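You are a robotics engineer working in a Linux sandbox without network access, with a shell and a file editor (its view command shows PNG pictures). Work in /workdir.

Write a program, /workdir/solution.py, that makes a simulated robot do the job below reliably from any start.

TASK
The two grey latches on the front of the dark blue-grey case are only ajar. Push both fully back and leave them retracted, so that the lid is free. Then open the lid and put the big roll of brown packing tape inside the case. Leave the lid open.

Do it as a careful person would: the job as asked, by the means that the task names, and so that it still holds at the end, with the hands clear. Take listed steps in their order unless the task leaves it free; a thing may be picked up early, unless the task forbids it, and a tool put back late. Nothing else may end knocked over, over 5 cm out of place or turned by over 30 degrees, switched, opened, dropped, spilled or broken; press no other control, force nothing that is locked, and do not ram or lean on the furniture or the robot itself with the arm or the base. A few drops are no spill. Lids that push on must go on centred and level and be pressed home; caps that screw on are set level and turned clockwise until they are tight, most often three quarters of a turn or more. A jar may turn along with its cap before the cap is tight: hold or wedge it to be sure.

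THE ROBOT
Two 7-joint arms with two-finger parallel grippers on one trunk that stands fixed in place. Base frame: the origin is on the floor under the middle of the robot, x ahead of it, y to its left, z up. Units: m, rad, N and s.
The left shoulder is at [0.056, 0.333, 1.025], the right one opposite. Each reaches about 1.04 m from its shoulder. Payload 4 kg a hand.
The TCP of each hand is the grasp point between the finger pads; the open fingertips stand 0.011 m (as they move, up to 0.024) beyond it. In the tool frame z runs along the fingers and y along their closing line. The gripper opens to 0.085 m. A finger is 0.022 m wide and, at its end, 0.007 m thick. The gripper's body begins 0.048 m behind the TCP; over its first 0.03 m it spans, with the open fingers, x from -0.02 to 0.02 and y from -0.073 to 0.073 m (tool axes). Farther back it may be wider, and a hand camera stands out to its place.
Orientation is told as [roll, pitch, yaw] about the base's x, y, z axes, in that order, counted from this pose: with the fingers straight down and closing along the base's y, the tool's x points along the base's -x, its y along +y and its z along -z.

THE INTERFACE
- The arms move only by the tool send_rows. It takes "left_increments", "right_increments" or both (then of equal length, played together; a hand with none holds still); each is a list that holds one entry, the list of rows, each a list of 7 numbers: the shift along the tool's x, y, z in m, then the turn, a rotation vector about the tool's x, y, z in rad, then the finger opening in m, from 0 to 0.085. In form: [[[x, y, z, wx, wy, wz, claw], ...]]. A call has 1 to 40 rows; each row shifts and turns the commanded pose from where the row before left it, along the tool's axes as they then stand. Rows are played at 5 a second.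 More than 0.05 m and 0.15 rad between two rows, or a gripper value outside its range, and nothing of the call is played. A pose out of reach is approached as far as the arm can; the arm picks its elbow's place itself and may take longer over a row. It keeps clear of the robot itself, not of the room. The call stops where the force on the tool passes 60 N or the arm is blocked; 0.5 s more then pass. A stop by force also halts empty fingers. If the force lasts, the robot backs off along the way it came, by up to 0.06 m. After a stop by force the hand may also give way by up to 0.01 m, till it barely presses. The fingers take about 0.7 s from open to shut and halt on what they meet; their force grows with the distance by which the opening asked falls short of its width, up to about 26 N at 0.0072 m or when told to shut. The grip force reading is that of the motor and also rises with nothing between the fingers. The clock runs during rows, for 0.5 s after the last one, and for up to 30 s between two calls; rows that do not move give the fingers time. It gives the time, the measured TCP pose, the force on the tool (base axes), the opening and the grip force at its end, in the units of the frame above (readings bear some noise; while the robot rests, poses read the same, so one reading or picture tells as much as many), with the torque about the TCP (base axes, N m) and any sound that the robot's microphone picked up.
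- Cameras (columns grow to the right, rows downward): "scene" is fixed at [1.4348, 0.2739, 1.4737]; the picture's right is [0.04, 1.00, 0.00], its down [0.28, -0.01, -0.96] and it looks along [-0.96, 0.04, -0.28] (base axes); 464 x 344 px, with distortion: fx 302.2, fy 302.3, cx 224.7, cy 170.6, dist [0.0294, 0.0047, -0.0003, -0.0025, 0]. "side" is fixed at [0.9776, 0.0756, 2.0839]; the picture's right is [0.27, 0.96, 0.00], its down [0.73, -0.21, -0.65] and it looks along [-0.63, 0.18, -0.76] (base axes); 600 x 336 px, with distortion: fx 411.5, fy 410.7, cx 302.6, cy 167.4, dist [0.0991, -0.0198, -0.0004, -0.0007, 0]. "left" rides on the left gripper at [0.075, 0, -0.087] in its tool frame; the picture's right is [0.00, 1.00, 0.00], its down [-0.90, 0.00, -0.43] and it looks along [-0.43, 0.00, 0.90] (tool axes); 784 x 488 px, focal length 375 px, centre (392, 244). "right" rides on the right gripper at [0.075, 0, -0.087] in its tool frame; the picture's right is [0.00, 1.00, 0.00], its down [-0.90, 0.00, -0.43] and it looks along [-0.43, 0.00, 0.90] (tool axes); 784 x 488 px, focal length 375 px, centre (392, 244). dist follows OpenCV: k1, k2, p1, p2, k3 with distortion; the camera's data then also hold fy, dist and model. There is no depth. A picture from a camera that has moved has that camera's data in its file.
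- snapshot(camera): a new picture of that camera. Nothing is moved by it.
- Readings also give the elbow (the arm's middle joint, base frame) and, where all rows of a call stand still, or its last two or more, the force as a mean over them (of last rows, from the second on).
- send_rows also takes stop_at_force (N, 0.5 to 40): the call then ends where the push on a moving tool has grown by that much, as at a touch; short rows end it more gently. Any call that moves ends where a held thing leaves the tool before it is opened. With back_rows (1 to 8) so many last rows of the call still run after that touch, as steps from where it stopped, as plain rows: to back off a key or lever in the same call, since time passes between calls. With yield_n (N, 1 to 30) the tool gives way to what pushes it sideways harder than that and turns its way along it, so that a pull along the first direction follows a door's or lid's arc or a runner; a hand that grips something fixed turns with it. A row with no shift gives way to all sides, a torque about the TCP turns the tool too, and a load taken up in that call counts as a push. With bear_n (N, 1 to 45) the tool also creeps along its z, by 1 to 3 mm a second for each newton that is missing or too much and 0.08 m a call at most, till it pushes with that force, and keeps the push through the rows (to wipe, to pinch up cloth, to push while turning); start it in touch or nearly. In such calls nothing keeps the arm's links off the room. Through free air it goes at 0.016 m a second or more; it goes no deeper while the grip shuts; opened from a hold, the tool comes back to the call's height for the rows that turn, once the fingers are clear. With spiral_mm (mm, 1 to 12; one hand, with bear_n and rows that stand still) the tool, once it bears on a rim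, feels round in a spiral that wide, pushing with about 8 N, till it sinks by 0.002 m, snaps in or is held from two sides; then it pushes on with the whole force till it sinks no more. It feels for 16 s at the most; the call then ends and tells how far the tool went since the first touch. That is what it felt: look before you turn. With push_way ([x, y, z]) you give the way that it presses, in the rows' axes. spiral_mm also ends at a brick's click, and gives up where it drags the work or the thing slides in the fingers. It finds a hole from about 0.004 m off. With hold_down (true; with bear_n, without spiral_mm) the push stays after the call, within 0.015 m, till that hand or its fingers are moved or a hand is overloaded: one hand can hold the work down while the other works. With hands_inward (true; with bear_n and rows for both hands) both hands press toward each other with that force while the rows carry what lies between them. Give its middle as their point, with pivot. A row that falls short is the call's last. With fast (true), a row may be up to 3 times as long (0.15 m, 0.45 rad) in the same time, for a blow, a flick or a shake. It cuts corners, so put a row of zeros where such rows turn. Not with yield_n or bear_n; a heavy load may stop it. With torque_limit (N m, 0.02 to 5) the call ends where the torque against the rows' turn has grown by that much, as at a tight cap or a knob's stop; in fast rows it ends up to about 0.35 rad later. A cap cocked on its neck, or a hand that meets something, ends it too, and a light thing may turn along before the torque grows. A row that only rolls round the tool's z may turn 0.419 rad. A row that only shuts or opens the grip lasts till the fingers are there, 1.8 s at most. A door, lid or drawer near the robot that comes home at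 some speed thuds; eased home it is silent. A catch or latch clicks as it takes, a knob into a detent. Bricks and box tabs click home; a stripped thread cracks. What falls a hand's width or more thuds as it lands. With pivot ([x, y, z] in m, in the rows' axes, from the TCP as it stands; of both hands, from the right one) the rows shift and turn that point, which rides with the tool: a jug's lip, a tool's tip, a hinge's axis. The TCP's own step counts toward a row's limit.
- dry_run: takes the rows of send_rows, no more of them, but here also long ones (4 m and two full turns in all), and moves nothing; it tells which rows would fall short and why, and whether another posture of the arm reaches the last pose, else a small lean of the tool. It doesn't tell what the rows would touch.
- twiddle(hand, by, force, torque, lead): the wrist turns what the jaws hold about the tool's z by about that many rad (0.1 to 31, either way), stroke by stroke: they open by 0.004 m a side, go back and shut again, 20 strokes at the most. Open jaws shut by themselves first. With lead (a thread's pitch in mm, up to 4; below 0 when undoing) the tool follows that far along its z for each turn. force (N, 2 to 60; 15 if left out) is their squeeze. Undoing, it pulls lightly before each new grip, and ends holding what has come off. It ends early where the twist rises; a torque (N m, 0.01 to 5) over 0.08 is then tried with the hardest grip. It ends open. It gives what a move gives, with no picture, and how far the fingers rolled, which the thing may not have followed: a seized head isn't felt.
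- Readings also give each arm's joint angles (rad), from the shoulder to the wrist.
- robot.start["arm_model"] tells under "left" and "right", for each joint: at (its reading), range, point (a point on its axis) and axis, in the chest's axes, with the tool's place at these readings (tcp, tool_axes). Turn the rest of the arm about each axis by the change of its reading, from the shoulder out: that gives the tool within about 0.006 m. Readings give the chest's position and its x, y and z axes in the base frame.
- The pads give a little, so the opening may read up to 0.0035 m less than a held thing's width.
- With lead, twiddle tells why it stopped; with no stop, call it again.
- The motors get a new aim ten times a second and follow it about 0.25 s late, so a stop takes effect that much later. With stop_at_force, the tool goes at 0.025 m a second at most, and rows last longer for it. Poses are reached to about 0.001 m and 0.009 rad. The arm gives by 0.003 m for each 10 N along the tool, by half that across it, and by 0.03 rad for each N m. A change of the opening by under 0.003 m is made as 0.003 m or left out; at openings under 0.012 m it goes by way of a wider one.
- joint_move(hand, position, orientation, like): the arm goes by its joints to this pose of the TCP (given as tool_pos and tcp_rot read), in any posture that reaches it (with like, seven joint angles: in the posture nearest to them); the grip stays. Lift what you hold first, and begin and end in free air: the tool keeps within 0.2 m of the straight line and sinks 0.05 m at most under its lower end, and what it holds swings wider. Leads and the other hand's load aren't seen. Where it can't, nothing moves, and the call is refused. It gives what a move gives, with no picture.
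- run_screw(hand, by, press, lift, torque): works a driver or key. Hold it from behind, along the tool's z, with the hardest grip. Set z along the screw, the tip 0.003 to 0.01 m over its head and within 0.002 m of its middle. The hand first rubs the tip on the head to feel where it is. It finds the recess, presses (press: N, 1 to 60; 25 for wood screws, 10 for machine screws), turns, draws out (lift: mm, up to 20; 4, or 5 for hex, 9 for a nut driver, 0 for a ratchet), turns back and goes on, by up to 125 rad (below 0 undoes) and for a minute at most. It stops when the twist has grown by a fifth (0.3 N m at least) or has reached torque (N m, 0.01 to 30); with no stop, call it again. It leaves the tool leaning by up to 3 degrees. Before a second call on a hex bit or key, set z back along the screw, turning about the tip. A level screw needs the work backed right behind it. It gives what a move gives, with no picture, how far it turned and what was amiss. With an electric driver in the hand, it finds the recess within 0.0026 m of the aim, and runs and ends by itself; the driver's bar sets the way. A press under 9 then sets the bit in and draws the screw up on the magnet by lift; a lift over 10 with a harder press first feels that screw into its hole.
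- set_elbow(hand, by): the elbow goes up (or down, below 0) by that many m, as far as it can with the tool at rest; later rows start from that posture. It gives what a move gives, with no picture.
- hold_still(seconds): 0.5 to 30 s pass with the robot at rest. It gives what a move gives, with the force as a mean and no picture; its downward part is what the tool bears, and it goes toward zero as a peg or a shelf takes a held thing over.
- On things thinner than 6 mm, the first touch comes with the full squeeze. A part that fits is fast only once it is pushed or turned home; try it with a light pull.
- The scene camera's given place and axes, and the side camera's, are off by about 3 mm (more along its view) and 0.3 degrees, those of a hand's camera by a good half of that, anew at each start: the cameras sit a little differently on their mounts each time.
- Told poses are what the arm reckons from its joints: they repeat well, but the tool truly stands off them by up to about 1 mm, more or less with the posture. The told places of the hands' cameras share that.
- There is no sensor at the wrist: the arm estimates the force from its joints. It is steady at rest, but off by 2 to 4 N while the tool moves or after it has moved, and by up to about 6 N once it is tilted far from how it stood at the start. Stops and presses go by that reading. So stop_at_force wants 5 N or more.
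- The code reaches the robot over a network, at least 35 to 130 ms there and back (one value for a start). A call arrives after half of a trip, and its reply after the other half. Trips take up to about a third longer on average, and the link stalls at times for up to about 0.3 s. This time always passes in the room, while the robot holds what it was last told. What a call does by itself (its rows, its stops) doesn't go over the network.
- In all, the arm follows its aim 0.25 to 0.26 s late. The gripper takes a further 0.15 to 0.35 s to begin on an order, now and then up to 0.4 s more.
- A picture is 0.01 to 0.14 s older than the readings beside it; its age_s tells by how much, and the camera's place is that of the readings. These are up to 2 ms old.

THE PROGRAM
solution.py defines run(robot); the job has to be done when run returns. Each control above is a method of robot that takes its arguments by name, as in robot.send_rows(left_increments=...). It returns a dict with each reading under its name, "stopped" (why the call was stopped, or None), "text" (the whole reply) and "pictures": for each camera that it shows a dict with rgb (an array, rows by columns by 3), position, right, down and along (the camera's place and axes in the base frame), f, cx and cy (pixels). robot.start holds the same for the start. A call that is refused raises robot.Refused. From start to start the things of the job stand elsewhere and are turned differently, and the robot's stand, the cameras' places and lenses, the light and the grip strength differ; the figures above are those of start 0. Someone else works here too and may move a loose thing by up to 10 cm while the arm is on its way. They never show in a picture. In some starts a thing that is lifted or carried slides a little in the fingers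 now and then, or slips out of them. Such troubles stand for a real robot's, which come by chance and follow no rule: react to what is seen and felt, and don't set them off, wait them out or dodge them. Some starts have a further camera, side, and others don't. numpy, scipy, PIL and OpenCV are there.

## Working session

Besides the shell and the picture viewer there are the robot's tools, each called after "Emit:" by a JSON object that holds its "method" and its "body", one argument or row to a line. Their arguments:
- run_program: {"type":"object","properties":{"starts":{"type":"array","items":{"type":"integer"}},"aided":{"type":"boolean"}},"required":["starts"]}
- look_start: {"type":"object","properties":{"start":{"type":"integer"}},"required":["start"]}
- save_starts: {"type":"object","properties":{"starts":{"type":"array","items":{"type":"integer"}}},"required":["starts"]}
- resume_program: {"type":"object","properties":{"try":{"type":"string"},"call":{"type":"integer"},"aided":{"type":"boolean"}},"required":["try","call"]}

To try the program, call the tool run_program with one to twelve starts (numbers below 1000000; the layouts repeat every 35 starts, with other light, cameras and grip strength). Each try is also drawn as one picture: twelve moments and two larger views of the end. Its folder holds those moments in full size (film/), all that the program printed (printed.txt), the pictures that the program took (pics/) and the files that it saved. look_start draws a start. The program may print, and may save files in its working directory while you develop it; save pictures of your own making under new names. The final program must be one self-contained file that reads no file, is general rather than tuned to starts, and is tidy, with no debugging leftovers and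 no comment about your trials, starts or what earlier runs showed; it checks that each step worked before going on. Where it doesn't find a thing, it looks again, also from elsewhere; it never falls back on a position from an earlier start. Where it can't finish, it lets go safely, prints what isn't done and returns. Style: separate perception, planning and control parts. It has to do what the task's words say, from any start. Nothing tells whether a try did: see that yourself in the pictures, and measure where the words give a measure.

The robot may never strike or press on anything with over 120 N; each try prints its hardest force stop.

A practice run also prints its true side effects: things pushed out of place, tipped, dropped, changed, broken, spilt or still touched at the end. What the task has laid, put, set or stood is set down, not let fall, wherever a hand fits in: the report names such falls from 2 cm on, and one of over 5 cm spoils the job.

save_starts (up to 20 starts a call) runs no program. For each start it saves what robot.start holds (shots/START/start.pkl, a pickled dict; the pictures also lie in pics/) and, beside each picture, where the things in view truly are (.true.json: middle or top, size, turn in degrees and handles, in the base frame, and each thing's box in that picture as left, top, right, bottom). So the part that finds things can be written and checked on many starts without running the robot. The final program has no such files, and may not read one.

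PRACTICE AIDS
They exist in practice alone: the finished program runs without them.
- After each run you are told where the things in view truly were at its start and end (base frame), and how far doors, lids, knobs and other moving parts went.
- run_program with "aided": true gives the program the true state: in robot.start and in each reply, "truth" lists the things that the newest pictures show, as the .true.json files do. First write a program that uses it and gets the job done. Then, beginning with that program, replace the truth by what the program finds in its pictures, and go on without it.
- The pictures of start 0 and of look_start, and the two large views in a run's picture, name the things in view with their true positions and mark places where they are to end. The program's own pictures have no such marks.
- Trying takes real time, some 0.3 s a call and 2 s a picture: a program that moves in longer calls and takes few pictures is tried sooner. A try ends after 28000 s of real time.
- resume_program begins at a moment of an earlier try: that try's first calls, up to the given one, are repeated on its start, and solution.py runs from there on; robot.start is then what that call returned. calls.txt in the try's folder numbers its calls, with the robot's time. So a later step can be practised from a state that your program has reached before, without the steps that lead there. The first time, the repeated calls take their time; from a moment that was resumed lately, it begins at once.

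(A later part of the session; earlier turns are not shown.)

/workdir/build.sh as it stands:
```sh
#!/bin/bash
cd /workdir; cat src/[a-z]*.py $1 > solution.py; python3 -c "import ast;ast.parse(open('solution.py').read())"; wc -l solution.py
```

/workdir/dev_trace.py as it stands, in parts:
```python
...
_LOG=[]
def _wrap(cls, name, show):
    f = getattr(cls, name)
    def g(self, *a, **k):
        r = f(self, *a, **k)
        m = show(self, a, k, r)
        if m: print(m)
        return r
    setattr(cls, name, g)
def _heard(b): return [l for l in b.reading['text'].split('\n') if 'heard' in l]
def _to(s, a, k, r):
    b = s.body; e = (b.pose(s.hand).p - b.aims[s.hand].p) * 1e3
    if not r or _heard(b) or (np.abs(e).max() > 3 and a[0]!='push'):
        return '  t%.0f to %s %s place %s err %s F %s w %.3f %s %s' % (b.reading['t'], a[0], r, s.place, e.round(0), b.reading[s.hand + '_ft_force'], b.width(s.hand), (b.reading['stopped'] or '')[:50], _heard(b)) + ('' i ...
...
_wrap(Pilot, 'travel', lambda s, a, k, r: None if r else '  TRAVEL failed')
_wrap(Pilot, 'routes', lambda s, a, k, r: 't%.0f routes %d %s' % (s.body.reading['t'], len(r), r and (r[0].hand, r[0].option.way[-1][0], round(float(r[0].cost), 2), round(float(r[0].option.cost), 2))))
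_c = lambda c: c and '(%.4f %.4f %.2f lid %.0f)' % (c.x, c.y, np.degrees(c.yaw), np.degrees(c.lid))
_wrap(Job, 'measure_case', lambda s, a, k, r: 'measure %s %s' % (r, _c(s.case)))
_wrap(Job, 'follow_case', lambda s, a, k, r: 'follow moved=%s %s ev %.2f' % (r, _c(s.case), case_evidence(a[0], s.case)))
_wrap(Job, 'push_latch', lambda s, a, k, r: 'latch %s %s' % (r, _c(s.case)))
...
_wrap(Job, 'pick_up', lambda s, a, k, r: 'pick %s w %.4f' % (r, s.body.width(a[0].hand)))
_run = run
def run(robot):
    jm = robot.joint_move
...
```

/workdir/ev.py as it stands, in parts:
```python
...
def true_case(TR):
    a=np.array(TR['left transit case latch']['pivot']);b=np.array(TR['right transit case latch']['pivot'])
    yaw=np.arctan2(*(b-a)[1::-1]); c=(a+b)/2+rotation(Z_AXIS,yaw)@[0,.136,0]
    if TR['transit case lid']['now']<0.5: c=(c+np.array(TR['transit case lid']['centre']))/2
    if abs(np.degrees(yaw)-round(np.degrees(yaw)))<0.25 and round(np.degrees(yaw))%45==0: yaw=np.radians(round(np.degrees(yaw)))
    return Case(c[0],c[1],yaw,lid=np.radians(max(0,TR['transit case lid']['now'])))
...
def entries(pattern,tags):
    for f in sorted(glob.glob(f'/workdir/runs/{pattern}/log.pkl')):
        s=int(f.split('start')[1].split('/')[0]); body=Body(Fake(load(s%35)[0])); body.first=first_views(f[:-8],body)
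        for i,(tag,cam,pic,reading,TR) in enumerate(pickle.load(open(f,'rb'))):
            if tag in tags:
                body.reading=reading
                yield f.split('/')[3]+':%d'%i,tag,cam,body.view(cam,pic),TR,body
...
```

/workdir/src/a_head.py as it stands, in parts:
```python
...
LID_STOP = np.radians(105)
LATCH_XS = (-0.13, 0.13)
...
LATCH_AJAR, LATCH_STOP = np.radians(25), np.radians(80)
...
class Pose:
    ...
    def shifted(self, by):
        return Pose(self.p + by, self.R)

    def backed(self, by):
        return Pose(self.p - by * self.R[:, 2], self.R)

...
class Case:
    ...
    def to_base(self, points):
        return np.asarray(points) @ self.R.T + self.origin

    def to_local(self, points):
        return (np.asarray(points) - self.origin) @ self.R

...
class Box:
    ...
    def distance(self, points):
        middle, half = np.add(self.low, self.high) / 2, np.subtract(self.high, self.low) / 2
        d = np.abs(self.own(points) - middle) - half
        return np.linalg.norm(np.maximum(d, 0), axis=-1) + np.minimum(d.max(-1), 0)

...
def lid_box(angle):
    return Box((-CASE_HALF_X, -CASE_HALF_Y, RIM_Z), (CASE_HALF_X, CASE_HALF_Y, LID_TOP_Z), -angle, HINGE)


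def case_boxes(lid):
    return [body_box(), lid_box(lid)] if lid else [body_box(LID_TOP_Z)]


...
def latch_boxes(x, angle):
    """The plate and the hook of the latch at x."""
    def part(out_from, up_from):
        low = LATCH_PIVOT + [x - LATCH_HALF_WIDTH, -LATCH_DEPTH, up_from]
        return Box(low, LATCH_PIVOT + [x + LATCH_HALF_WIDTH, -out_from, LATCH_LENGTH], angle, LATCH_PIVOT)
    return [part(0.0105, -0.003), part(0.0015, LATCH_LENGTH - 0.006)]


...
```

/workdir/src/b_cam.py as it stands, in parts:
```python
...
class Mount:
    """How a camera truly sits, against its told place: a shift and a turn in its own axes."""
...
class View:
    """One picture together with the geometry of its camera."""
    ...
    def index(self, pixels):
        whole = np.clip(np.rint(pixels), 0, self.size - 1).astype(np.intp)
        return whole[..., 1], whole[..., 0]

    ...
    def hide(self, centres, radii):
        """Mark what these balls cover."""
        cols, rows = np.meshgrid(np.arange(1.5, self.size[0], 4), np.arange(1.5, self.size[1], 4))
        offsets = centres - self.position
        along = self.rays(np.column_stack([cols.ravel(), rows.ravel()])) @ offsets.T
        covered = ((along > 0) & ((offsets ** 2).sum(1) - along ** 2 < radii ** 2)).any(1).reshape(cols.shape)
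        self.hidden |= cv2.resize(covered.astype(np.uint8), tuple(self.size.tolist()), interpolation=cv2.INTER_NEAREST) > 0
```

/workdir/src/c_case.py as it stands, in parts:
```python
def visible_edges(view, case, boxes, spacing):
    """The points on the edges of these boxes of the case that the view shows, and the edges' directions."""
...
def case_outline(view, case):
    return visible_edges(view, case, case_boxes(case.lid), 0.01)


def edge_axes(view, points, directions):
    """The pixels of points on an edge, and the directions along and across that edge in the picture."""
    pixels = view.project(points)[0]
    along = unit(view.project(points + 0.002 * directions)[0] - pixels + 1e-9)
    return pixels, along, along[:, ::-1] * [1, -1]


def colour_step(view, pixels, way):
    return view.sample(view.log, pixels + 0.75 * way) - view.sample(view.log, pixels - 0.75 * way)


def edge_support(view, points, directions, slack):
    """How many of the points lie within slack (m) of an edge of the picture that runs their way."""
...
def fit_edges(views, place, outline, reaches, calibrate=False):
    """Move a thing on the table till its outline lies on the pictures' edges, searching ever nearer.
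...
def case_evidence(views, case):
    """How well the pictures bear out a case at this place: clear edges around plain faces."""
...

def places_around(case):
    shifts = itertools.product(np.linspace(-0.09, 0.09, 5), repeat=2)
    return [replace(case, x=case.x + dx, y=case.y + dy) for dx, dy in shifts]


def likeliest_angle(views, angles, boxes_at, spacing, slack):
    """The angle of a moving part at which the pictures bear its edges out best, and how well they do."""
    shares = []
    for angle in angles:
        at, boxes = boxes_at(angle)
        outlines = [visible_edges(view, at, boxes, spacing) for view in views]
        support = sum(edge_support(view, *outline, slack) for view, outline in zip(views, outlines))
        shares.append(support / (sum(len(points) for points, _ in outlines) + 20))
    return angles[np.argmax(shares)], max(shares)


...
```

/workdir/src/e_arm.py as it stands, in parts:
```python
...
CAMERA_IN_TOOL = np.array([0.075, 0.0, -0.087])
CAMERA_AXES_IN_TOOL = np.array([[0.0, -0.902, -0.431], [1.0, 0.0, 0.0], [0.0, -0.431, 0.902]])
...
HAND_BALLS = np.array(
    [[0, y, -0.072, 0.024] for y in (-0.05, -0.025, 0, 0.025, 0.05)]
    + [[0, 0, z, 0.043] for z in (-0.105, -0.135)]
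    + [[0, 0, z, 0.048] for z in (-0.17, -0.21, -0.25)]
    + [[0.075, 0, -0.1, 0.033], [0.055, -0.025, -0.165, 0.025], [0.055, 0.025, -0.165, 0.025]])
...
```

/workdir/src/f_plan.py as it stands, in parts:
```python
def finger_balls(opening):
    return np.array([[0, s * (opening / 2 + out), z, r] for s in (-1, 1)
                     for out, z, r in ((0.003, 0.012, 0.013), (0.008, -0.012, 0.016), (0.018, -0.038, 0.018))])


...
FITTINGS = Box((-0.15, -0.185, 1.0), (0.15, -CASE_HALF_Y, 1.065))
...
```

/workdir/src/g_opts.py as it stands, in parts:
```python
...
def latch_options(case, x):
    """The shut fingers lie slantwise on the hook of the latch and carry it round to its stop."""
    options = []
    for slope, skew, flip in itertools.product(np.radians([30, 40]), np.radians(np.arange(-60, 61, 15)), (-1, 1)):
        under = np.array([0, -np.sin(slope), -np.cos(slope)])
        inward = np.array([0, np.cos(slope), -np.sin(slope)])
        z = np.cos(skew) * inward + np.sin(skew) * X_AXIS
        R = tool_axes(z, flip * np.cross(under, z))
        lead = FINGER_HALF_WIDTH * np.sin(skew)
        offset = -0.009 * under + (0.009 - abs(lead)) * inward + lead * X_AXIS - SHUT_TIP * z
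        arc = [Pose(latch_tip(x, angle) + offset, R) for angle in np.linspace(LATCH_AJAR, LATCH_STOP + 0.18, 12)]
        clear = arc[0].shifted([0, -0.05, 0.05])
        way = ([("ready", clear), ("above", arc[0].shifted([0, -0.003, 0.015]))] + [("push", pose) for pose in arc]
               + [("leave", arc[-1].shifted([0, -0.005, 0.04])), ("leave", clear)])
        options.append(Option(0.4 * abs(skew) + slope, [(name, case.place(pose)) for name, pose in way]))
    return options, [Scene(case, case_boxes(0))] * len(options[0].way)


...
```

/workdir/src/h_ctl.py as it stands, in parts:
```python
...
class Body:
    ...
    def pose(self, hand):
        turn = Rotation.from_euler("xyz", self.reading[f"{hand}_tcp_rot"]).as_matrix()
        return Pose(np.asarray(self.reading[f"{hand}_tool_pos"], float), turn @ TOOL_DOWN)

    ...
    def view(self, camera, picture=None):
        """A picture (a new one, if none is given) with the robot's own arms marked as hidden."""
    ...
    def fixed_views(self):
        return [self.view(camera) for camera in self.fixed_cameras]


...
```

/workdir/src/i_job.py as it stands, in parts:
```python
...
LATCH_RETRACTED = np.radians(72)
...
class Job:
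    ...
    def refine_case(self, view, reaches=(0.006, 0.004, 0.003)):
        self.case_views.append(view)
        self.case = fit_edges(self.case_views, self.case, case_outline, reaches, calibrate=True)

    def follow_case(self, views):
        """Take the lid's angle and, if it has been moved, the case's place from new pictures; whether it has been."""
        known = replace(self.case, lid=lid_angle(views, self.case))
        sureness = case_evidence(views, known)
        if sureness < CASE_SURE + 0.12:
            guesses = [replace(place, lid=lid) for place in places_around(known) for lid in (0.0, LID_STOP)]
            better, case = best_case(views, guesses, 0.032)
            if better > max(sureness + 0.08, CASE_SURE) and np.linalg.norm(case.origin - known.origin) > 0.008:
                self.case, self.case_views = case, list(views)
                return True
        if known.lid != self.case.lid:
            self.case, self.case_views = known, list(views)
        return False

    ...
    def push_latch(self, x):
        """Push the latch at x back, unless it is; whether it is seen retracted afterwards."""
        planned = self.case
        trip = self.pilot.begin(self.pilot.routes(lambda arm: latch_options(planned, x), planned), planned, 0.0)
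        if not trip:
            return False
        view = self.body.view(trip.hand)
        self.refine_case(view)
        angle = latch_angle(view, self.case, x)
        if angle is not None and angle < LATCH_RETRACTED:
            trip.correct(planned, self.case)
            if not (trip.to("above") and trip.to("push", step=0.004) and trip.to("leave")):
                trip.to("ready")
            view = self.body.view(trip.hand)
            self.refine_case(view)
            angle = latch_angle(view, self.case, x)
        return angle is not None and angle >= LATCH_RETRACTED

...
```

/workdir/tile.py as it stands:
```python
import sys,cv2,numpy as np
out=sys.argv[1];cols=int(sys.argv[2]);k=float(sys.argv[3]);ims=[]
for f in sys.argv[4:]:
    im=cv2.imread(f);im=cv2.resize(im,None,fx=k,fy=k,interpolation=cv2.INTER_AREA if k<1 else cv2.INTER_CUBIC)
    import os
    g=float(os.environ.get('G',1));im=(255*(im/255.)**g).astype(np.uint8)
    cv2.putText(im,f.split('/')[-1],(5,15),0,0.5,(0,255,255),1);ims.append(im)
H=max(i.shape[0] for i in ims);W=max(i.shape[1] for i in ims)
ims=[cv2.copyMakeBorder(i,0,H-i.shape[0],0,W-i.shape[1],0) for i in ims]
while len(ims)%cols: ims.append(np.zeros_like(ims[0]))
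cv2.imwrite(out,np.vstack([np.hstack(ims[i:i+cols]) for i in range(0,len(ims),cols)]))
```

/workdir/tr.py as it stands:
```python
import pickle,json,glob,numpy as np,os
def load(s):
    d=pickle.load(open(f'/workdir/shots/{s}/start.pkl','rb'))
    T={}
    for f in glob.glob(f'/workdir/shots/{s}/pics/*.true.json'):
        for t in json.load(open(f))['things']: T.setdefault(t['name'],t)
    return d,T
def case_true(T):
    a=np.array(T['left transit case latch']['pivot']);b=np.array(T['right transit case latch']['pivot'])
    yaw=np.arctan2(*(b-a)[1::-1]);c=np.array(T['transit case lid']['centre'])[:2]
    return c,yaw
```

View /workdir/runs/017_start2/film.png

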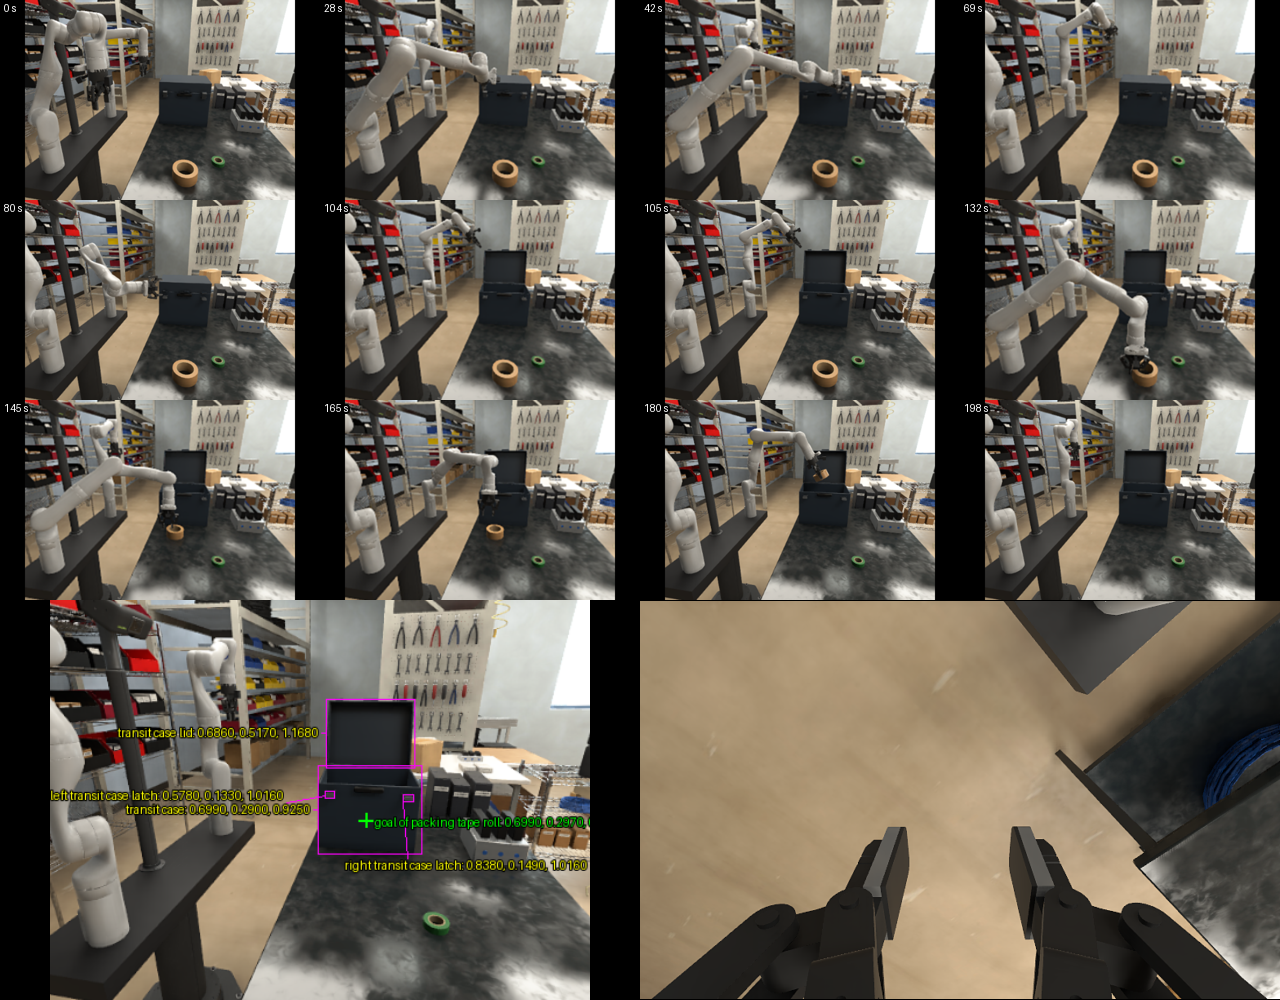

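Emit:
{"method": "run_program", "body": {
  "starts": [40,41,42,43,44,45]
}}

```text
start 40: the program ran to its end; ended at 139 s after 65 calls; force stops 0; side effects: none; picture: runs/018_start40/film.png
truly, at the start (base frame, m): left transit case latch middle [0.546, -0.147, 1.035], turned to 25.0 degrees (shut 0.0, open 80.0); right transit case latch middle [0.73, -0.331, 1.035], turned to 25.0 degrees (shut 0.0, open 80.0); transit case lid middle [0.745, -0.132, 1.102], turned to -0.0 degrees (shut 0.0, open 105.0); packing tape roll middle [0.668, -0.408, 0.824], turned 94.0 degrees; transit case middle [0.741, -0.136, 0.925], turned -45.0 degrees; insulating tape middle [0.527, -0.527, 0.809], turned -45.0 degrees
truly, at the end (base frame, m): left transit case latch middle [0.543, -0.15, 1.016], turned to 80.0 degrees (shut 0.0, open 80.0); right transit case latch middle [0.728, -0.333, 1.016], turned to 80.0 degrees (shut 0.0, open 80.0); transit case lid middle [0.902, 0.026, 1.168], turned to 105.0 degrees (shut 0.0, open 105.0); packing tape roll middle [0.689, -0.073, 0.832], turned 113.0 degrees; transit case middle [0.741, -0.136, 0.925], turned -45.0 degrees
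truly, parts that move: left transit case latch turns from 0 (shut) to 80 (open) degrees: 25 at the start, 25 to 80 on the way, 80 at the end; right transit case latch turns from 0 (shut) to 80 (open) degrees: 25 at the start, 25 to 80 on the way, 80 at the end; transit case lid turns from 0 (shut) to 105 (open) degrees: -0 at the start, -0 to 105 on the way, 105 at the end
t0 routes 463 ('right', 'ready', 0.09, 0.04)
measure True (0.7463 -0.1306 314.97 lid 0)
t18 routes 147 ('right', 'leave', 0.72, 0.63)
latch True (0.7459 -0.1317 314.93 lid 0)
t33 routes 93 ('right', 'leave', 0.59, 0.52)
latch True (0.7461 -0.1313 314.93 lid 0)
t44 routes 391 ('left', 'leave', 1.18, 0.08)
follow moved=False (0.7461 -0.1313 314.93 lid 0) ev 0.58
follow moved=False (0.7461 -0.1313 314.93 lid 105) ev 0.80
roll [ 0.667 -0.407  0.824]
t90 routes 188 ('right', 'set', 1.02, 0.72)
pick True w 0.0199
follow moved=False (0.7461 -0.1313 314.93 lid 105) ev 0.76
  t128 to set False place 8.5 err [0. 0. 0.] F [0.2, 1.3, 0.3] w 0.020 stopped in row 18 (right hand): the force on the t []
roll None
Done: both latches are retracted, the lid is open and the roll is in the case.
cpu 21

start 41: the program ran to its end; ended at 173 s after 81 calls; force stops 0; side effects: none; picture: runs/018_start41/film.png
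truly, at the start (base frame, m): left transit case latch middle [0.644, 0.242, 1.035], turned to 25.0 degrees (shut 0.0, open 80.0); right transit case latch middle [0.903, 0.234, 1.035], turned to 25.0 degrees (shut 0.0, open 80.0); transit case lid middle [0.778, 0.39, 1.102], turned to -0.0 degrees (shut 0.0, open 105.0); packing tape roll middle [0.651, -0.14, 0.824], turned -50.0 degrees; transit case middle [0.778, 0.384, 0.925], turned -2.0 degrees
truly, at the end (base frame, m): left transit case latch middle [0.643, 0.238, 1.016], turned to 80.0 degrees (shut 0.0, open 80.0); right transit case latch middle [0.903, 0.234, 1.035], turned to 25.1 degrees (shut 0.0, open 80.0); transit case lid middle [0.778, 0.39, 1.102], turned to -0.0 degrees (shut 0.0, open 105.0); packing tape roll middle [0.651, -0.14, 0.824], turned -50.0 degrees; transit case middle [0.778, 0.384, 0.925], turned -2.0 degrees
truly, parts that move: left transit case latch turns from 0 (shut) to 80 (open) degrees: 25 at the start, 25 to 80 on the way, 80 at the end; right transit case latch turns from 0 (shut) to 80 (open) degrees: 25 at the start, 25 to 25.1 on the way, 25.1 at the end; transit case lid turns from 0 (shut) to 105 (open) degrees: -0 at the start, -0 to -0 on the way, -0 at the end
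t0 routes 416 ('left', 'ready', 0.3, 0.09)
measure True (0.7776 0.3889 -1.88 lid 0)
t17 routes 147 ('right', 'leave', 0.8, 0.52)
latch True (0.7775 0.3890 -1.86 lid 0)
t42 routes 9 ('left', 'leave', 2.04, 0.94)
latch False (0.7772 0.3894 -1.78 lid 0)
follow moved=False (0.7772 0.3894 -1.78 lid 0) ev 0.77
t61 routes 488 ('right', 'ready', 0.26, 0.04)
measure True (0.7779 0.3935 -1.68 lid 0)
t81 routes 9 ('left', 'leave', 1.93, 0.94)
latch False (0.7769 0.3923 -1.67 lid 0)
follow moved=False (0.7769 0.3923 -1.67 lid 0) ev 0.76
t95 routes 478 ('right', 'ready', 0.27, 0.14)
measure True (0.7775 0.3949 -2.08 lid 0)
t112 routes 11 ('left', 'leave', 1.93, 0.94)
latch False (0.7775 0.3938 -2.03 lid 0)
follow moved=False (0.7775 0.3938 -2.03 lid 0) ev 0.78
t128 routes 427 ('right', 'ready', 0.32, 0.16)
measure True (0.7771 0.3936 -1.66 lid 0)
t144 routes 9 ('left', 'leave', 1.91, 0.94)
  REFUSED it found no way there; nothing moved
  HOP left failed want [ 0.583  0.644  0.642  0.909  1.167  0.852 -0.757] have [-0.176  0.307  0.712  1.101  0.597  1.363 -1.08 ] None
latch False (0.7764 0.3920 -1.67 lid 0)
follow moved=False (0.7764 0.3920 -1.67 lid 0) ev 0.78
t159 routes 428 ('left', 'ready', 0.19, 0.08)
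measure True (0.7778 0.3874 -1.87 lid 0)
Not done: a latch is not pushed fully back.
cpu 14

start 42: the program ran to its end; ended at 156 s after 66 calls; force stops 0; side effects: none; picture: runs/018_start42/film.png
truly, at the start (base frame, m): left transit case latch middle [0.201, 0.6, 1.035], turned to 25.0 degrees (shut 0.0, open 80.0); right transit case latch middle [0.385, 0.784, 1.035], turned to 25.0 degrees (shut 0.0, open 80.0); transit case lid middle [0.185, 0.799, 1.102], turned to -0.0 degrees (shut 0.0, open 105.0); packing tape roll middle [0.473, 0.354, 0.824], turned 69.0 degrees; transit case middle [0.19, 0.794, 0.925], turned 45.0 degrees
truly, at the end (base frame, m): left transit case latch middle [0.203, 0.596, 1.016], turned to 80.0 degrees (shut 0.0, open 80.0); right transit case latch middle [0.387, 0.78, 1.016], turned to 80.0 degrees (shut 0.0, open 80.0); transit case lid middle [0.029, 0.955, 1.168], turned to 105.0 degrees (shut 0.0, open 105.0); packing tape roll middle [0.124, 0.738, 0.832], turned 166.0 degrees; transit case middle [0.189, 0.794, 0.925], turned 45.0 degrees
truly, parts that move: left transit case latch turns from 0 (shut) to 80 (open) degrees: 25 at the start, 25 to 80 on the way, 80 at the end; right transit case latch turns from 0 (shut) to 80 (open) degrees: 25 at the start, 25 to 80 on the way, 80 at the end; transit case lid turns from 0 (shut) to 105 (open) degrees: -0 at the start, -0 to 105 on the way, 105 at the end
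t0 routes 271 ('right', 'ready', 0.24, 0.06)
measure True (0.1848 0.7952 44.91 lid 0)
t17 routes 72 ('left', 'leave', 0.94, 0.52)
latch True (0.1868 0.7968 44.86 lid 0)
t47 routes 74 ('left', 'leave', 0.74, 0.63)
latch True (0.1859 0.7973 44.93 lid 0)
t59 routes 14 ('left', 'leave', 2.46, 1.59)
follow moved=False (0.1859 0.7973 44.93 lid 0) ev 0.67
follow moved=False (0.1859 0.7973 44.93 lid 105) ev 0.85
roll [0.472 0.354 0.824]
t98 routes 745 ('left', 'set', 0.64, 0.37)
pick True w 0.0205
follow moved=False (0.1859 0.7973 44.93 lid 105) ev 0.80
  t139 to set False place 8.5 err [0. 0. 0.] F [0.2, 1.7, 1.1] w 0.018 stopped in row 15 (left hand): the force on the to []
roll None
Done: both latches are retracted, the lid is open and the roll is in the case.
cpu 24

start 43: the program ran to its end; ended at 172 s after 80 calls; force stops 0; side effects: none; picture: runs/018_start43/film.png
truly, at the start (base frame, m): left transit case latch middle [0.655, 0.198, 1.035], turned to 25.0 degrees (shut 0.0, open 80.0); right transit case latch middle [0.915, 0.204, 1.035], turned to 25.0 degrees (shut 0.0, open 80.0); transit case lid middle [0.781, 0.353, 1.102], turned to -0.0 degrees (shut 0.0, open 105.0); packing tape roll middle [0.732, -0.2, 0.824], turned 26.0 degrees; transit case middle [0.781, 0.347, 0.925], turned 1.0 degrees
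truly, at the end (base frame, m): left transit case latch middle [0.655, 0.194, 1.016], turned to 80.0 degrees (shut 0.0, open 80.0); right transit case latch middle [0.915, 0.204, 1.035], turned to 25.1 degrees (shut 0.0, open 80.0); transit case lid middle [0.781, 0.353, 1.102], turned to -0.0 degrees (shut 0.0, open 105.0); packing tape roll middle [0.732, -0.2, 0.824], turned 26.0 degrees; transit case middle [0.781, 0.347, 0.925], turned 1.0 degrees
truly, parts that move: left transit case latch turns from 0 (shut) to 80 (open) degrees: 25 at the start, 25 to 80 on the way, 80 at the end; right transit case latch turns from 0 (shut) to 80 (open) degrees: 25 at the start, 25 to 25.1 on the way, 25.1 at the end; transit case lid turns from 0 (shut) to 105 (open) degrees: -0 at the start, -0 to -0 on the way, -0 at the end
t0 routes 366 ('right', 'ready', 0.32, 0.08)
measure True (0.7810 0.3532 1.34 lid 0)
t22 routes 133 ('right', 'leave', 0.68, 0.52)
latch True (0.7805 0.3528 1.45 lid 0)
t38 routes 9 ('left', 'leave', 2.12, 0.94)
latch False (0.7805 0.3529 1.44 lid 0)
follow moved=False (0.7805 0.3529 1.44 lid 0) ev 0.68
t65 routes 470 ('right', 'ready', 0.28, 0.1)
measure True (0.7825 0.3520 1.36 lid 0)
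t80 routes 10 ('left', 'leave', 1.94, 0.94)
  HOP left failed want [ 0.689  0.776  2.022  0.803 -0.371  1.22   0.27 ] have [ 0.567  0.429  0.853  0.792  0.801  1.312 -0.22 ] None
latch False (0.7820 0.3526 1.33 lid 0)
follow moved=False (0.7820 0.3526 1.33 lid 0) ev 0.67
t96 routes 416 ('right', 'ready', 0.18, 0.05)
measure True (0.7821 0.3519 1.41 lid 0)
t110 routes 10 ('left', 'leave', 1.94, 0.94)
latch False (0.7817 0.3522 1.37 lid 0)
follow moved=False (0.7817 0.3522 1.37 lid 0) ev 0.66
t123 routes 397 ('right', 'ready', 0.19, 0.03)
measure True (0.7815 0.3511 1.37 lid 0)
t137 routes 10 ('left', 'leave', 1.93, 0.94)
latch False (0.7812 0.3516 1.42 lid 0)
follow moved=False (0.7812 0.3516 1.42 lid 0) ev 0.69
t151 routes 443 ('right', 'ready', 0.29, 0.14)
measure True (0.7820 0.3520 1.32 lid 0)
Not done: a latch is not pushed fully back.
cpu 17

start 44: the program ran to its end; ended at 150 s after 73 calls; force stops 0; side effects: none; picture: runs/018_start44/film.png
truly, at the start (base frame, m): left transit case latch middle [0.481, -0.223, 1.035], turned to 25.0 degrees (shut 0.0, open 80.0); right transit case latch middle [0.665, -0.407, 1.035], turned to 25.0 degrees (shut 0.0, open 80.0); transit case lid middle [0.68, -0.208, 1.102], turned to -0.0 degrees (shut 0.0, open 105.0); packing tape roll middle [0.335, -0.502, 0.824], turned -164.0 degrees; transit case middle [0.676, -0.212, 0.925], turned -45.0 degrees; insulating tape middle [0.462, -0.603, 0.809], turned -45.0 degrees
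truly, at the end (base frame, m): left transit case latch middle [0.478, -0.226, 1.016], turned to 80.0 degrees (shut 0.0, open 80.0); right transit case latch middle [0.662, -0.41, 1.016], turned to 80.0 degrees (shut 0.0, open 80.0); transit case lid middle [0.837, -0.051, 1.168], turned to 105.0 degrees (shut 0.0, open 105.0); packing tape roll middle [0.61, -0.198, 0.832], turned -118.0 degrees; transit case middle [0.676, -0.212, 0.925], turned -45.0 degrees
truly, parts that move: left transit case latch turns from 0 (shut) to 80 (open) degrees: 25 at the start, 25 to 80 on the way, 80 at the end; right transit case latch turns from 0 (shut) to 80 (open) degrees: 25 at the start, 25 to 80 on the way, 80 at the end; transit case lid turns from 0 (shut) to 105 (open) degrees: -0 at the start, -0 to 105 on the way, 105 at the end
t0 routes 380 ('right', 'ready', 0.14, 0.06)
measure True (0.6809 -0.2067 315.03 lid 0)
t19 routes 75 ('right', 'leave', 0.89, 0.8)
latch False (0.6814 -0.2036 315.14 lid 0)
follow moved=False (0.6814 -0.2036 315.14 lid 0) ev 0.73
t34 routes 429 ('right', 'ready', 0.22, 0.14)
measure True (0.6817 -0.2064 314.99 lid 0)
t40 routes 76 ('right', 'leave', 0.88, 0.8)
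latch True (0.6806 -0.2052 315.05 lid 0)
t46 routes 93 ('right', 'leave', 0.57, 0.52)
latch True (0.6799 -0.2057 315.00 lid 0)
t57 routes 302 ('left', 'leave', 1.29, 0.08)
follow moved=False (0.6799 -0.2057 315.00 lid 0) ev 0.59
follow moved=False (0.6799 -0.2057 315.00 lid 105) ev 0.85
roll [ 0.334 -0.501  0.824]
t100 routes 547 ('right', 'set', 0.68, 0.5)
pick True w 0.0208
follow moved=False (0.6799 -0.2057 315.00 lid 105) ev 0.81
  t138 to set False place 8.5 err [0. 0. 0.] F [0.9, 1.0, 0.2] w 0.021 stopped in row 17 (right hand): the force on the t []
roll None
Done: both latches are retracted, the lid is open and the roll is in the case.
cpu 24

start 45: the program ran to its end; ended at 158 s after 67 calls; force stops 0; side effects: none; picture: runs/018_start45/film.png
truly, at the start (base frame, m): left transit case latch middle [0.308, 0.551, 1.035], turned to 25.0 degrees (shut 0.0, open 80.0); right transit case latch middle [0.497, 0.73, 1.035], turned to 25.0 degrees (shut 0.0, open 80.0); transit case lid middle [0.298, 0.751, 1.102], turned to -0.0 degrees (shut 0.0, open 105.0); packing tape roll middle [0.375, 0.411, 0.824], turned -146.0 degrees; transit case middle [0.303, 0.746, 0.925], turned 43.0 degrees
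truly, at the end (base frame, m): left transit case latch middle [0.31, 0.548, 1.016], turned to 80.0 degrees (shut 0.0, open 80.0); right transit case latch middle [0.499, 0.726, 1.016], turned to 80.0 degrees (shut 0.0, open 80.0); transit case lid middle [0.146, 0.911, 1.168], turned to 105.0 degrees (shut 0.0, open 105.0); packing tape roll middle [0.328, 0.719, 0.832], turned -92.0 degrees; transit case middle [0.302, 0.745, 0.925], turned 43.0 degrees
truly, parts that move: left transit case latch turns from 0 (shut) to 80 (open) degrees: 25 at the start, 25 to 80 on the way, 80 at the end; right transit case latch turns from 0 (shut) to 80 (open) degrees: 25 at the start, 25 to 80 on the way, 80 at the end; transit case lid turns from 0 (shut) to 105 (open) degrees: -0 at the start, -0 to 105 on the way, 105 at the end
t0 routes 270 ('right', 'ready', 0.24, 0.06)
measure True (0.2985 0.7520 43.28 lid 0)
t24 routes 109 ('left', 'leave', 0.79, 0.63)
latch True (0.2988 0.7501 43.24 lid 0)
t47 routes 56 ('left', 'leave', 0.93, 0.63)
  TRAVEL failed
  TRAVEL failed
latch True (0.2986 0.7509 43.24 lid 0)
t73 routes 101 ('left', 'leave', 1.78, 1.09)
follow moved=False (0.2986 0.7509 43.24 lid 0) ev 0.56
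follow moved=False (0.2986 0.7509 43.24 lid 105) ev 0.80
roll [0.374 0.408 0.824]
t110 routes 407 ('left', 'set', 0.51, 0.3)
pick True w 0.0208
follow moved=False (0.2986 0.7509 43.24 lid 105) ev 0.73
  t147 to set False place 8.5 err [0. 0. 0.] F [0.9, 0.5, 0.9] w 0.021 stopped in row 17 (left hand): the force on the to []
roll None
Done: both latches are retracted, the lid is open and the roll is in the case.
cpu 32
```

```bash
cd /workdir && sed -n 8,26p runs/018_start41/calls.txt; ls runs/018_start41/pics/*.png | head -20 | xargs -n1 basename | tr '\n' ' '; ls runs/018_start43/pics/*.png | head -20 | xargs -n1 basename| tr '\n' ' ';  ls runs/018_start44/pics/*.png | head -12 | xargs -n1 basename| tr '\n' ' '
```

```text
8 29.0 s joint_move
9 32.6 s joint_move
10 33.4 s send_rows
11 33.5 s snapshot
12 34.7 s send_rows
13 40.5 s send_rows
14 41.8 s send_rows
15 41.9 s snapshot
16 44.9 s joint_move
17 47.3 s joint_move
18 49.7 s send_rows
19 53.9 s joint_move
20 57.9 s joint_move
21 60.1 s joint_move
22 60.9 s send_rows
23 61.0 s snapshot
24 61.3 s snapshot
25 61.4 s snapshot
26 64.6 s joint_move
000_left.png 000_right.png 000_scene.png 000_side.png 006_left.png 015_right.png 021_right.png 032_left.png 033_scene.png 034_side.png 045_right.png 054_left.png 055_scene.png 056_side.png 065_right.png 074_left.png 075_scene.png 076_side.png 084_right.png 094_left.png 000_left.png 000_right.png 000_scene.png 000_side.png 007_right.png 012_right.png 017_right.png 031_left.png 032_scene.png 033_side.png 042_right.png 052_left.png 053_scene.png 054_side.png 062_right.png 070_left.png 071_scene.png 072_side.png 080_right.png 088_left.png 000_left.png 000_right.png 000_scene.png 000_side.png 005_right.png 010_right.png 016_right.png 017_scene.png 018_side.png 023_right.png 028_right.png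 031_right.png 
```

```bash
cd /workdir && G=0.7 python3 tile.py v/a.png 3 0.62 runs/018_start41/pics/{032_left,054_left,033_scene}.png runs/018_start43/pics/{031_left,052_left,033_side}.png runs/018_start44/pics/{010_right,016_right,028_right}.png
```

```text
(no output)
```

View /workdir/v/a.png

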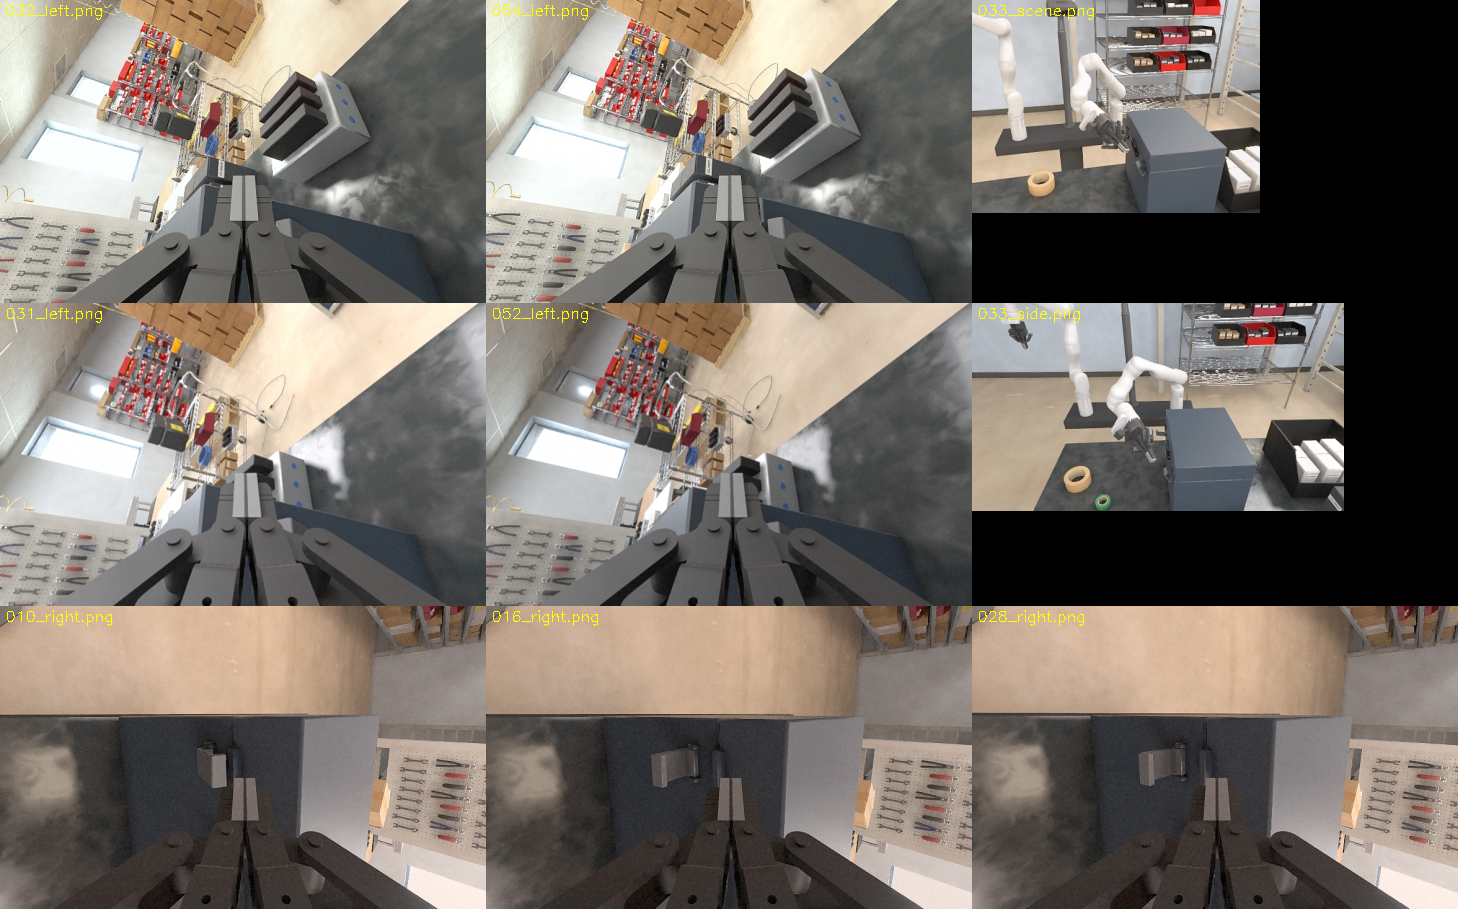

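```bash
cd /workdir && python3 - <<'E'
s=open('src/g_opts.py').read()
s=s.replace("clear = arc[0].shifted([0, -0.05, 0.05])","clear = arc[0].backed(0.065).shifted([0, -0.008, 0.025])")
open('src/g_opts.py','w').write(s)
s=open('dev_trace.py').read()
s=s.replace("_run = run\n","""import sys as _sys
_JOB=[]
_wrap(Job, 'find_case', lambda s, a, k, r: None)
def _view(s, a, k, r):
    f = _sys._getframe(2); names = []
    job = None
    while f:
        if isinstance(f.f_locals.get('self'), Job):
            job = f.f_locals['self']; names.append(f.f_code.co_name)
        f = f.f_back
    case = getattr(job, 'case', None)
    _LOG.append(dict(cam=a[0], by=names, reading={k: v for k, v in s.reading.items() if k != 'pictures'}, case=case and (case.x, case.y, case.yaw, case.lid), error=s.mounts[a[0]].error.copy()))
    _pickle.dump(_LOG, open('views.pkl', 'wb'))
_wrap(Body, 'view', _view)
_run = run
""")
open('dev_trace.py','w').write(s)
E
cat > l3.py <<'E'
exec(open('ev.py').read())
# visibility of the latch from each option's ready pose
case=Case(0.6,0.3,0.0)
opts,_=latch_options(case,0.13); i=0
for (slope,skew,flip),o in zip(itertools.product((30,40),np.arange(-60,61,15),(-1,1)),opts):
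    P=o.way[0][1]; ax=(P.R@CAMERA_AXES_IN_TOOL).T
    pic=dict(rgb=np.zeros((488,784,3),np.uint8),position=P.p+P.R@CAMERA_IN_TOOL,right=ax[0],down=ax[1],along=ax[2],f=375,cx=392,cy=244)
    v=View(pic,Mount(True)); n0=[len(visible_edges(v,case,latch_boxes(.13,np.radians(a)),.002)[0]) for a in (25,80)]
    B=np.vstack([finger_balls(0),HAND_BALLS[:5]]); v.hide(P.p+B[:,:3]@P.R.T,B[:,3]+.002)
    n=[len(visible_edges(v,case,latch_boxes(.13,np.radians(a)),.002)[0]) for a in (25,80)]
    fb=finger_balls(0); loc=case.to_local(P.p+fb[:,:3]@P.R.T)
    if skew>=0: print(slope,skew,flip,n0,n,'gap %.3f'%min((b.distance(loc)-fb[:,3]).min() for b in [FITTINGS]+case_boxes(0)))
E
python3 l3.py
cat > l4.py <<'E'
exec(open('ev.py').read())
import json
def handview(f,width):
    p=json.load(open(f[:-4]+'.json')); p['rgb']=cv2.imread(f)[...,::-1].copy(); v=View(p,Mount(True))
    R=v.told_axes.T@CAMERA_AXES_IN_TOOL.T; pos=v.told_position-R@CAMERA_IN_TOOL
    B=np.vstack([finger_balls(width),HAND_BALLS[:5]]); v.hide(pos+B[:,:3]@R.T,B[:,3]+.002); return v
def es2(view, points, directions, slack):
    if not len(points): return 0.0
    pixels, along, across = edge_axes(view, points, directions)
    size=view.focal[0] / np.linalg.norm(points - view.position, axis=1)
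    span = np.maximum(1.0, slack * size)
    run=np.clip(0.0015*size,1.0,4.0)
    spots = pixels[:, None,None] + (span[:, None] * np.linspace(-1, 1, 7))[..., None,None] * across[:, None,None] + (run[:,None]*np.linspace(-1,1,5))[:,None,:,None]*along[:,None,None]
    steps = [np.sqrt((colour_step(view, spots, way[:, None,None]).mean(2) ** 2).mean(-1)) for way in (across, along)]
    return float(np.clip((steps[0] - 2.5 * steps[1] - 0.01).max(1) / 0.03, 0, 1).sum())
A=np.radians(np.arange(0,86,5))
case=Case(0.6806,-0.2072,np.radians(315))
for n in ('010','016','028'):
    v=handview(f'runs/018_start44/pics/{n}_right.png',0)
    for k in (case,Case(0.6814,-0.2036,np.radians(315.14)),Case(0.69,-0.195,np.radians(315))):
      for f in (edge_support,es2):
        print(n,f.__name__[:3],np.array([100*f(v,*pd,0.0015)/(len(pd[0])+20) for a in A for pd in [visible_edges(v,k,latch_boxes(-.13,a),.002)]]).astype(int))
E
python3 l4.py
```

```text
30 0 -1 [152, 157] [152, 157] gap 0.057
30 0 1 [152, 157] [152, 157] gap 0.057
30 15 -1 [149, 158] [149, 158] gap 0.057
30 15 1 [178, 180] [178, 180] gap 0.057
30 30 -1 [116, 154] [116, 154] gap 0.053
30 30 1 [178, 183] [178, 183] gap 0.053
30 45 -1 [118, 157] [118, 157] gap 0.045
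30 45 1 [154, 173] [154, 173] gap 0.045
30 60 -1 [129, 159] [129, 159] gap 0.034
30 60 1 [149, 158] [149, 158] gap 0.034
40 0 -1 [139, 175] [139, 175] gap 0.062
40 0 1 [139, 175] [139, 175] gap 0.062
40 15 -1 [139, 159] [139, 159] gap 0.062
40 15 1 [149, 182] [149, 182] gap 0.062
40 30 -1 [118, 157] [118, 157] gap 0.058
40 30 1 [167, 187] [167, 187] gap 0.058
40 45 -1 [129, 158] [129, 158] gap 0.049
40 45 1 [140, 174] [140, 174] gap 0.049
40 60 -1 [129, 164] [129, 164] gap 0.038
40 60 1 [139, 159] [139, 159] gap 0.038
010 edg [43 48 55 53 59 77 42 35 57 16 23 32 21 23 20 21 21 19]
010 es2 [48 53 59 54 62 80 45 41 63 25 24 31 20 25 19 24 22 21]
010 edg [40 43 47 46 40 60 59 32 49 21 28 28 30 23 21 23 19 22]
010 es2 [40 44 50 48 40 66 61 31 50 29 25 29 29 24 24 21 26 24]
010 edg [38 37 41 43 50 50 30 43 52 24 34 48 32 31 35 31 24 21]
010 es2 [43 43 47 50 52 57 40 54 58 27 30 59 39 37 35 39 31 26]
016 edg [37 36 32 29 31 25 28 42 30 25 23 36 46 57 53 69 76 67]
016 es2 [44 43 37 35 30 28 28 43 36 34 25 36 45 56 55 75 80 72]
016 edg [45 48 54 43 47 41 30 40 40 27 28 30 48 62 60 54 56 60]
016 es2 [55 55 57 52 54 42 33 44 43 25 30 27 53 68 66 57 57 62]
016 edg [42 40 45 44 46 42 34 58 48 40 45 32 38 44 45 47 58 54]
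016 es2 [43 49 51 48 49 45 40 58 59 50 48 35 41 52 49 47 58 55]
028 edg [41 34 32 31 34 30 25 42 27 22 18 35 45 59 53 74 77 65]
028 es2 [43 44 33 36 35 26 32 37 38 21 26 39 51 61 54 74 79 68]
028 edg [50 53 50 42 44 35 26 37 34 23 21 26 51 59 60 50 51 57]
028 es2 [50 53 56 46 50 35 26 43 43 22 27 30 59 68 62 53 52 59]
028 edg [34 42 35 42 47 43 43 54 40 44 41 42 43 48 53 49 58 51]
028 es2 [38 42 42 50 48 42 52 54 57 54 48 51 51 59 60 54 60 52]
```

```bash
cd /workdir && cat > e3.py <<'E'
exec(open('ev.py').read())
import collections
groups=collections.OrderedDict()
for name,tag,cam,v,TR,body in entries('01[256]*',('look','latchready','latchleft')):
    groups.setdefault(name.split(':')[0],[]).append((tag,cam,v,TR,body))
res=collections.defaultdict(list)
for g,L in groups.items():
    body=L[0][4]; tc=true_case(L[0][3])
    def err(k): return np.r_[np.concatenate([tc.to_local(k.to_base([x,-.135,0]))[:2]-[x,-.135] for x in LATCH_XS])*1e3]
    out=[]
    for mode in ('look','ready+left','left','latch','ready+latch','latch25+latch'):
        for m in body.mounts.values(): m.error[:]=0
        views=list(body.first); case=fit_edges(views,tc,case_outline,(0.01,0.005,0.003)); extra={}
        def outline(v,k):
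            parts=[case_outline(v,k)]+([visible_edges(v,k,extra[v],0.003)] if v in extra else [])
            return tuple(map(np.vstack,zip(*parts)))
        nl=0; done=0
        for tag,cam,v,TR,_ in L:
            if tag=='look':
                if nl: continue
                nl=1; views.append(v); case=fit_edges(views,case,outline,(0.03,0.02,0.01,0.005,0.003),True); continue
            x=LATCH_XS[done]; done+=tag=='latchleft'
            if mode=='look': continue
            if tag=='latchready':
                if mode in('left','latch'): continue
                if mode=='latch25+latch': extra[v]=latch_boxes(x,LATCH_AJAR)
            elif 'latch' in mode: extra[v]=latch_boxes(x,LATCH_STOP)
            views.append(v); case=fit_edges(views,case,outline,(0.006,0.004,0.003),True)
        res[mode].append(err(case))
for m,r in res.items():
    r=np.array(r); print(m,len(r),'mean',r.mean(0),'sd',r.std(0),'y range',r[:,1::2].min().round(1),r[:,1::2].max().round(1))
E
python3 e3.py
```

```text
look 13 mean [-0.1  1.3 -0.1  1.2] sd [1.7 1.1 1.7 1.3] y range -1.4 3.5
ready+left 13 mean [-0.   1.6 -0.   1.4] sd [0.6 1.  0.6 1.4] y range -0.3 3.7
left 13 mean [-0.2  1.6 -0.2  1.4] sd [0.9 0.9 0.9 1.3] y range -0.4 3.3
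latch 13 mean [0.1 1.3 0.1 1.2] sd [0.6 0.9 0.6 1.3] y range -0.6 3.7
ready+latch 13 mean [0.1 1.5 0.1 1.4] sd [0.5 1.  0.5 1.3] y range -0.2 3.7
latch25+latch 13 mean [0.1 1.4 0.1 1.3] sd [0.6 1.  0.6 1.3] y range -0.2 3.7
```

```bash
cd /workdir && python3 - <<'E'
s=open('src/c_case.py').read()
a=s.index('def likeliest_angle')
s=s[:a]+'''def outline_share(views, case, boxes, spacing, slack):
    """What share of the edges of these boxes the pictures bear out."""
    outlines = [visible_edges(view, case, boxes, spacing) for view in views]
    support = sum(edge_support(view, *outline, slack) for view, outline in zip(views, outlines))
    return support / (sum(len(points) for points, _ in outlines) + 20)


def latch_angle(view, case, x):
    """How far the latch at x stands back, or None if it is not seen there."""
    share, angle = max((outline_share([view], place, latch_boxes(x, angle), 0.002, 0.0015), angle)
                       for place in places_around(case, 0.003, 3) for angle in np.radians(np.arange(0, 81, 5)))
    return angle if share > 0.55 else None


def lid_angle(views, case):
    return max(np.linspace(0, LID_STOP, 8), key=lambda a: outline_share(views, replace(case, lid=a), [lid_box(a)], 0.01, 0.004))
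'''
s=s.replace('''def places_around(case):
    shifts = itertools.product(np.linspace(-0.09, 0.09, 5), repeat=2)''','''def places_around(case, span, count):
    shifts = itertools.product(np.linspace(-span, span, count), repeat=2)''')
open('src/c_case.py','w').write(s)
s=open('src/i_job.py').read()
s=s.replace("places_around(known)","places_around(known, 0.09, 5)")
s=s.replace('''        view = self.body.view(trip.hand)
        self.refine_case(view)
        angle = latch_angle(view, self.case, x)
        if angle is not None and angle < LATCH_RETRACTED:''','''        view = self.body.view(trip.hand)
        if self.follow_case([view] + self.body.fixed_views()):
            return False
        self.refine_case(view)
        angle = latch_angle(view, self.case, x)
        if angle is not None and angle < LATCH_RETRACTED:''')
s=s.replace('''            view = self.body.view(trip.hand)
            self.refine_case(view)
            angle = latch_angle(view, self.case, x)
''','''            angle = latch_angle(self.body.view(trip.hand), self.case, x)
''')
open('src/i_job.py','w').write(s)
s=open('dev_trace.py').read()
s=s.replace("_run = run\n","""_la = latch_angle
def latch_angle(view, case, x):
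    S = np.array([[outline_share([view], place, latch_boxes(x, a), 0.002, 0.0015) for a in np.radians(np.arange(0, 81, 5))] for place in places_around(case, 0.003, 3)]).max(0)
    i = S.argmax(); print('   L%+.2f %d: %.2f (%.2f)' % (x, 5 * i, S[i], S[np.abs(np.arange(17) - i) > 3].max()), end='')
    return np.radians(5 * i) if S[i] > 0.55 else None
_run = run
""")
s=s.replace("_wrap(Job, 'follow_case', lambda s, a, k, r: 'follow moved=%s %s ev %.2f' % (r, _c(s.case), case_evidence(a[0], s.case)))","_wrap(Job, 'follow_case', lambda s, a, k, r: ' MOVED '+_c(s.case) if r else print(' ev %.2f lid %.0f' % (case_evidence(a[0], s.case), np.degrees(s.case.lid)), end=''))")
s=s.replace("    if not r or _heard(b) or","    if a[0]=='set' and not r and 'force' in b.reading['stopped']: return print(' set %.0f' % (1e3*(b.pose(s.hand).p[2]-s.poses[-1].p[2])-12), end=' ')\n    if not r or _heard(b) or")
s=s.replace("'t%.0f routes %d %s' % (s.body.reading['t'], len(r), r and (r[0].hand, r[0].option.way[-1][0], round(float(r[0].cost), 2), round(float(r[0].option.cost), 2))))","print('t%.0f %d %s' % (s.body.reading['t'], len(r), r and '%s %.2f %.2f' % (r[0].hand[0], r[0].cost, r[0].option.cost)), end=' '))")
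open('dev_trace.py','w').write(s)
E
./build.sh dev_trace.py
```

```text
1478 solution.py
```

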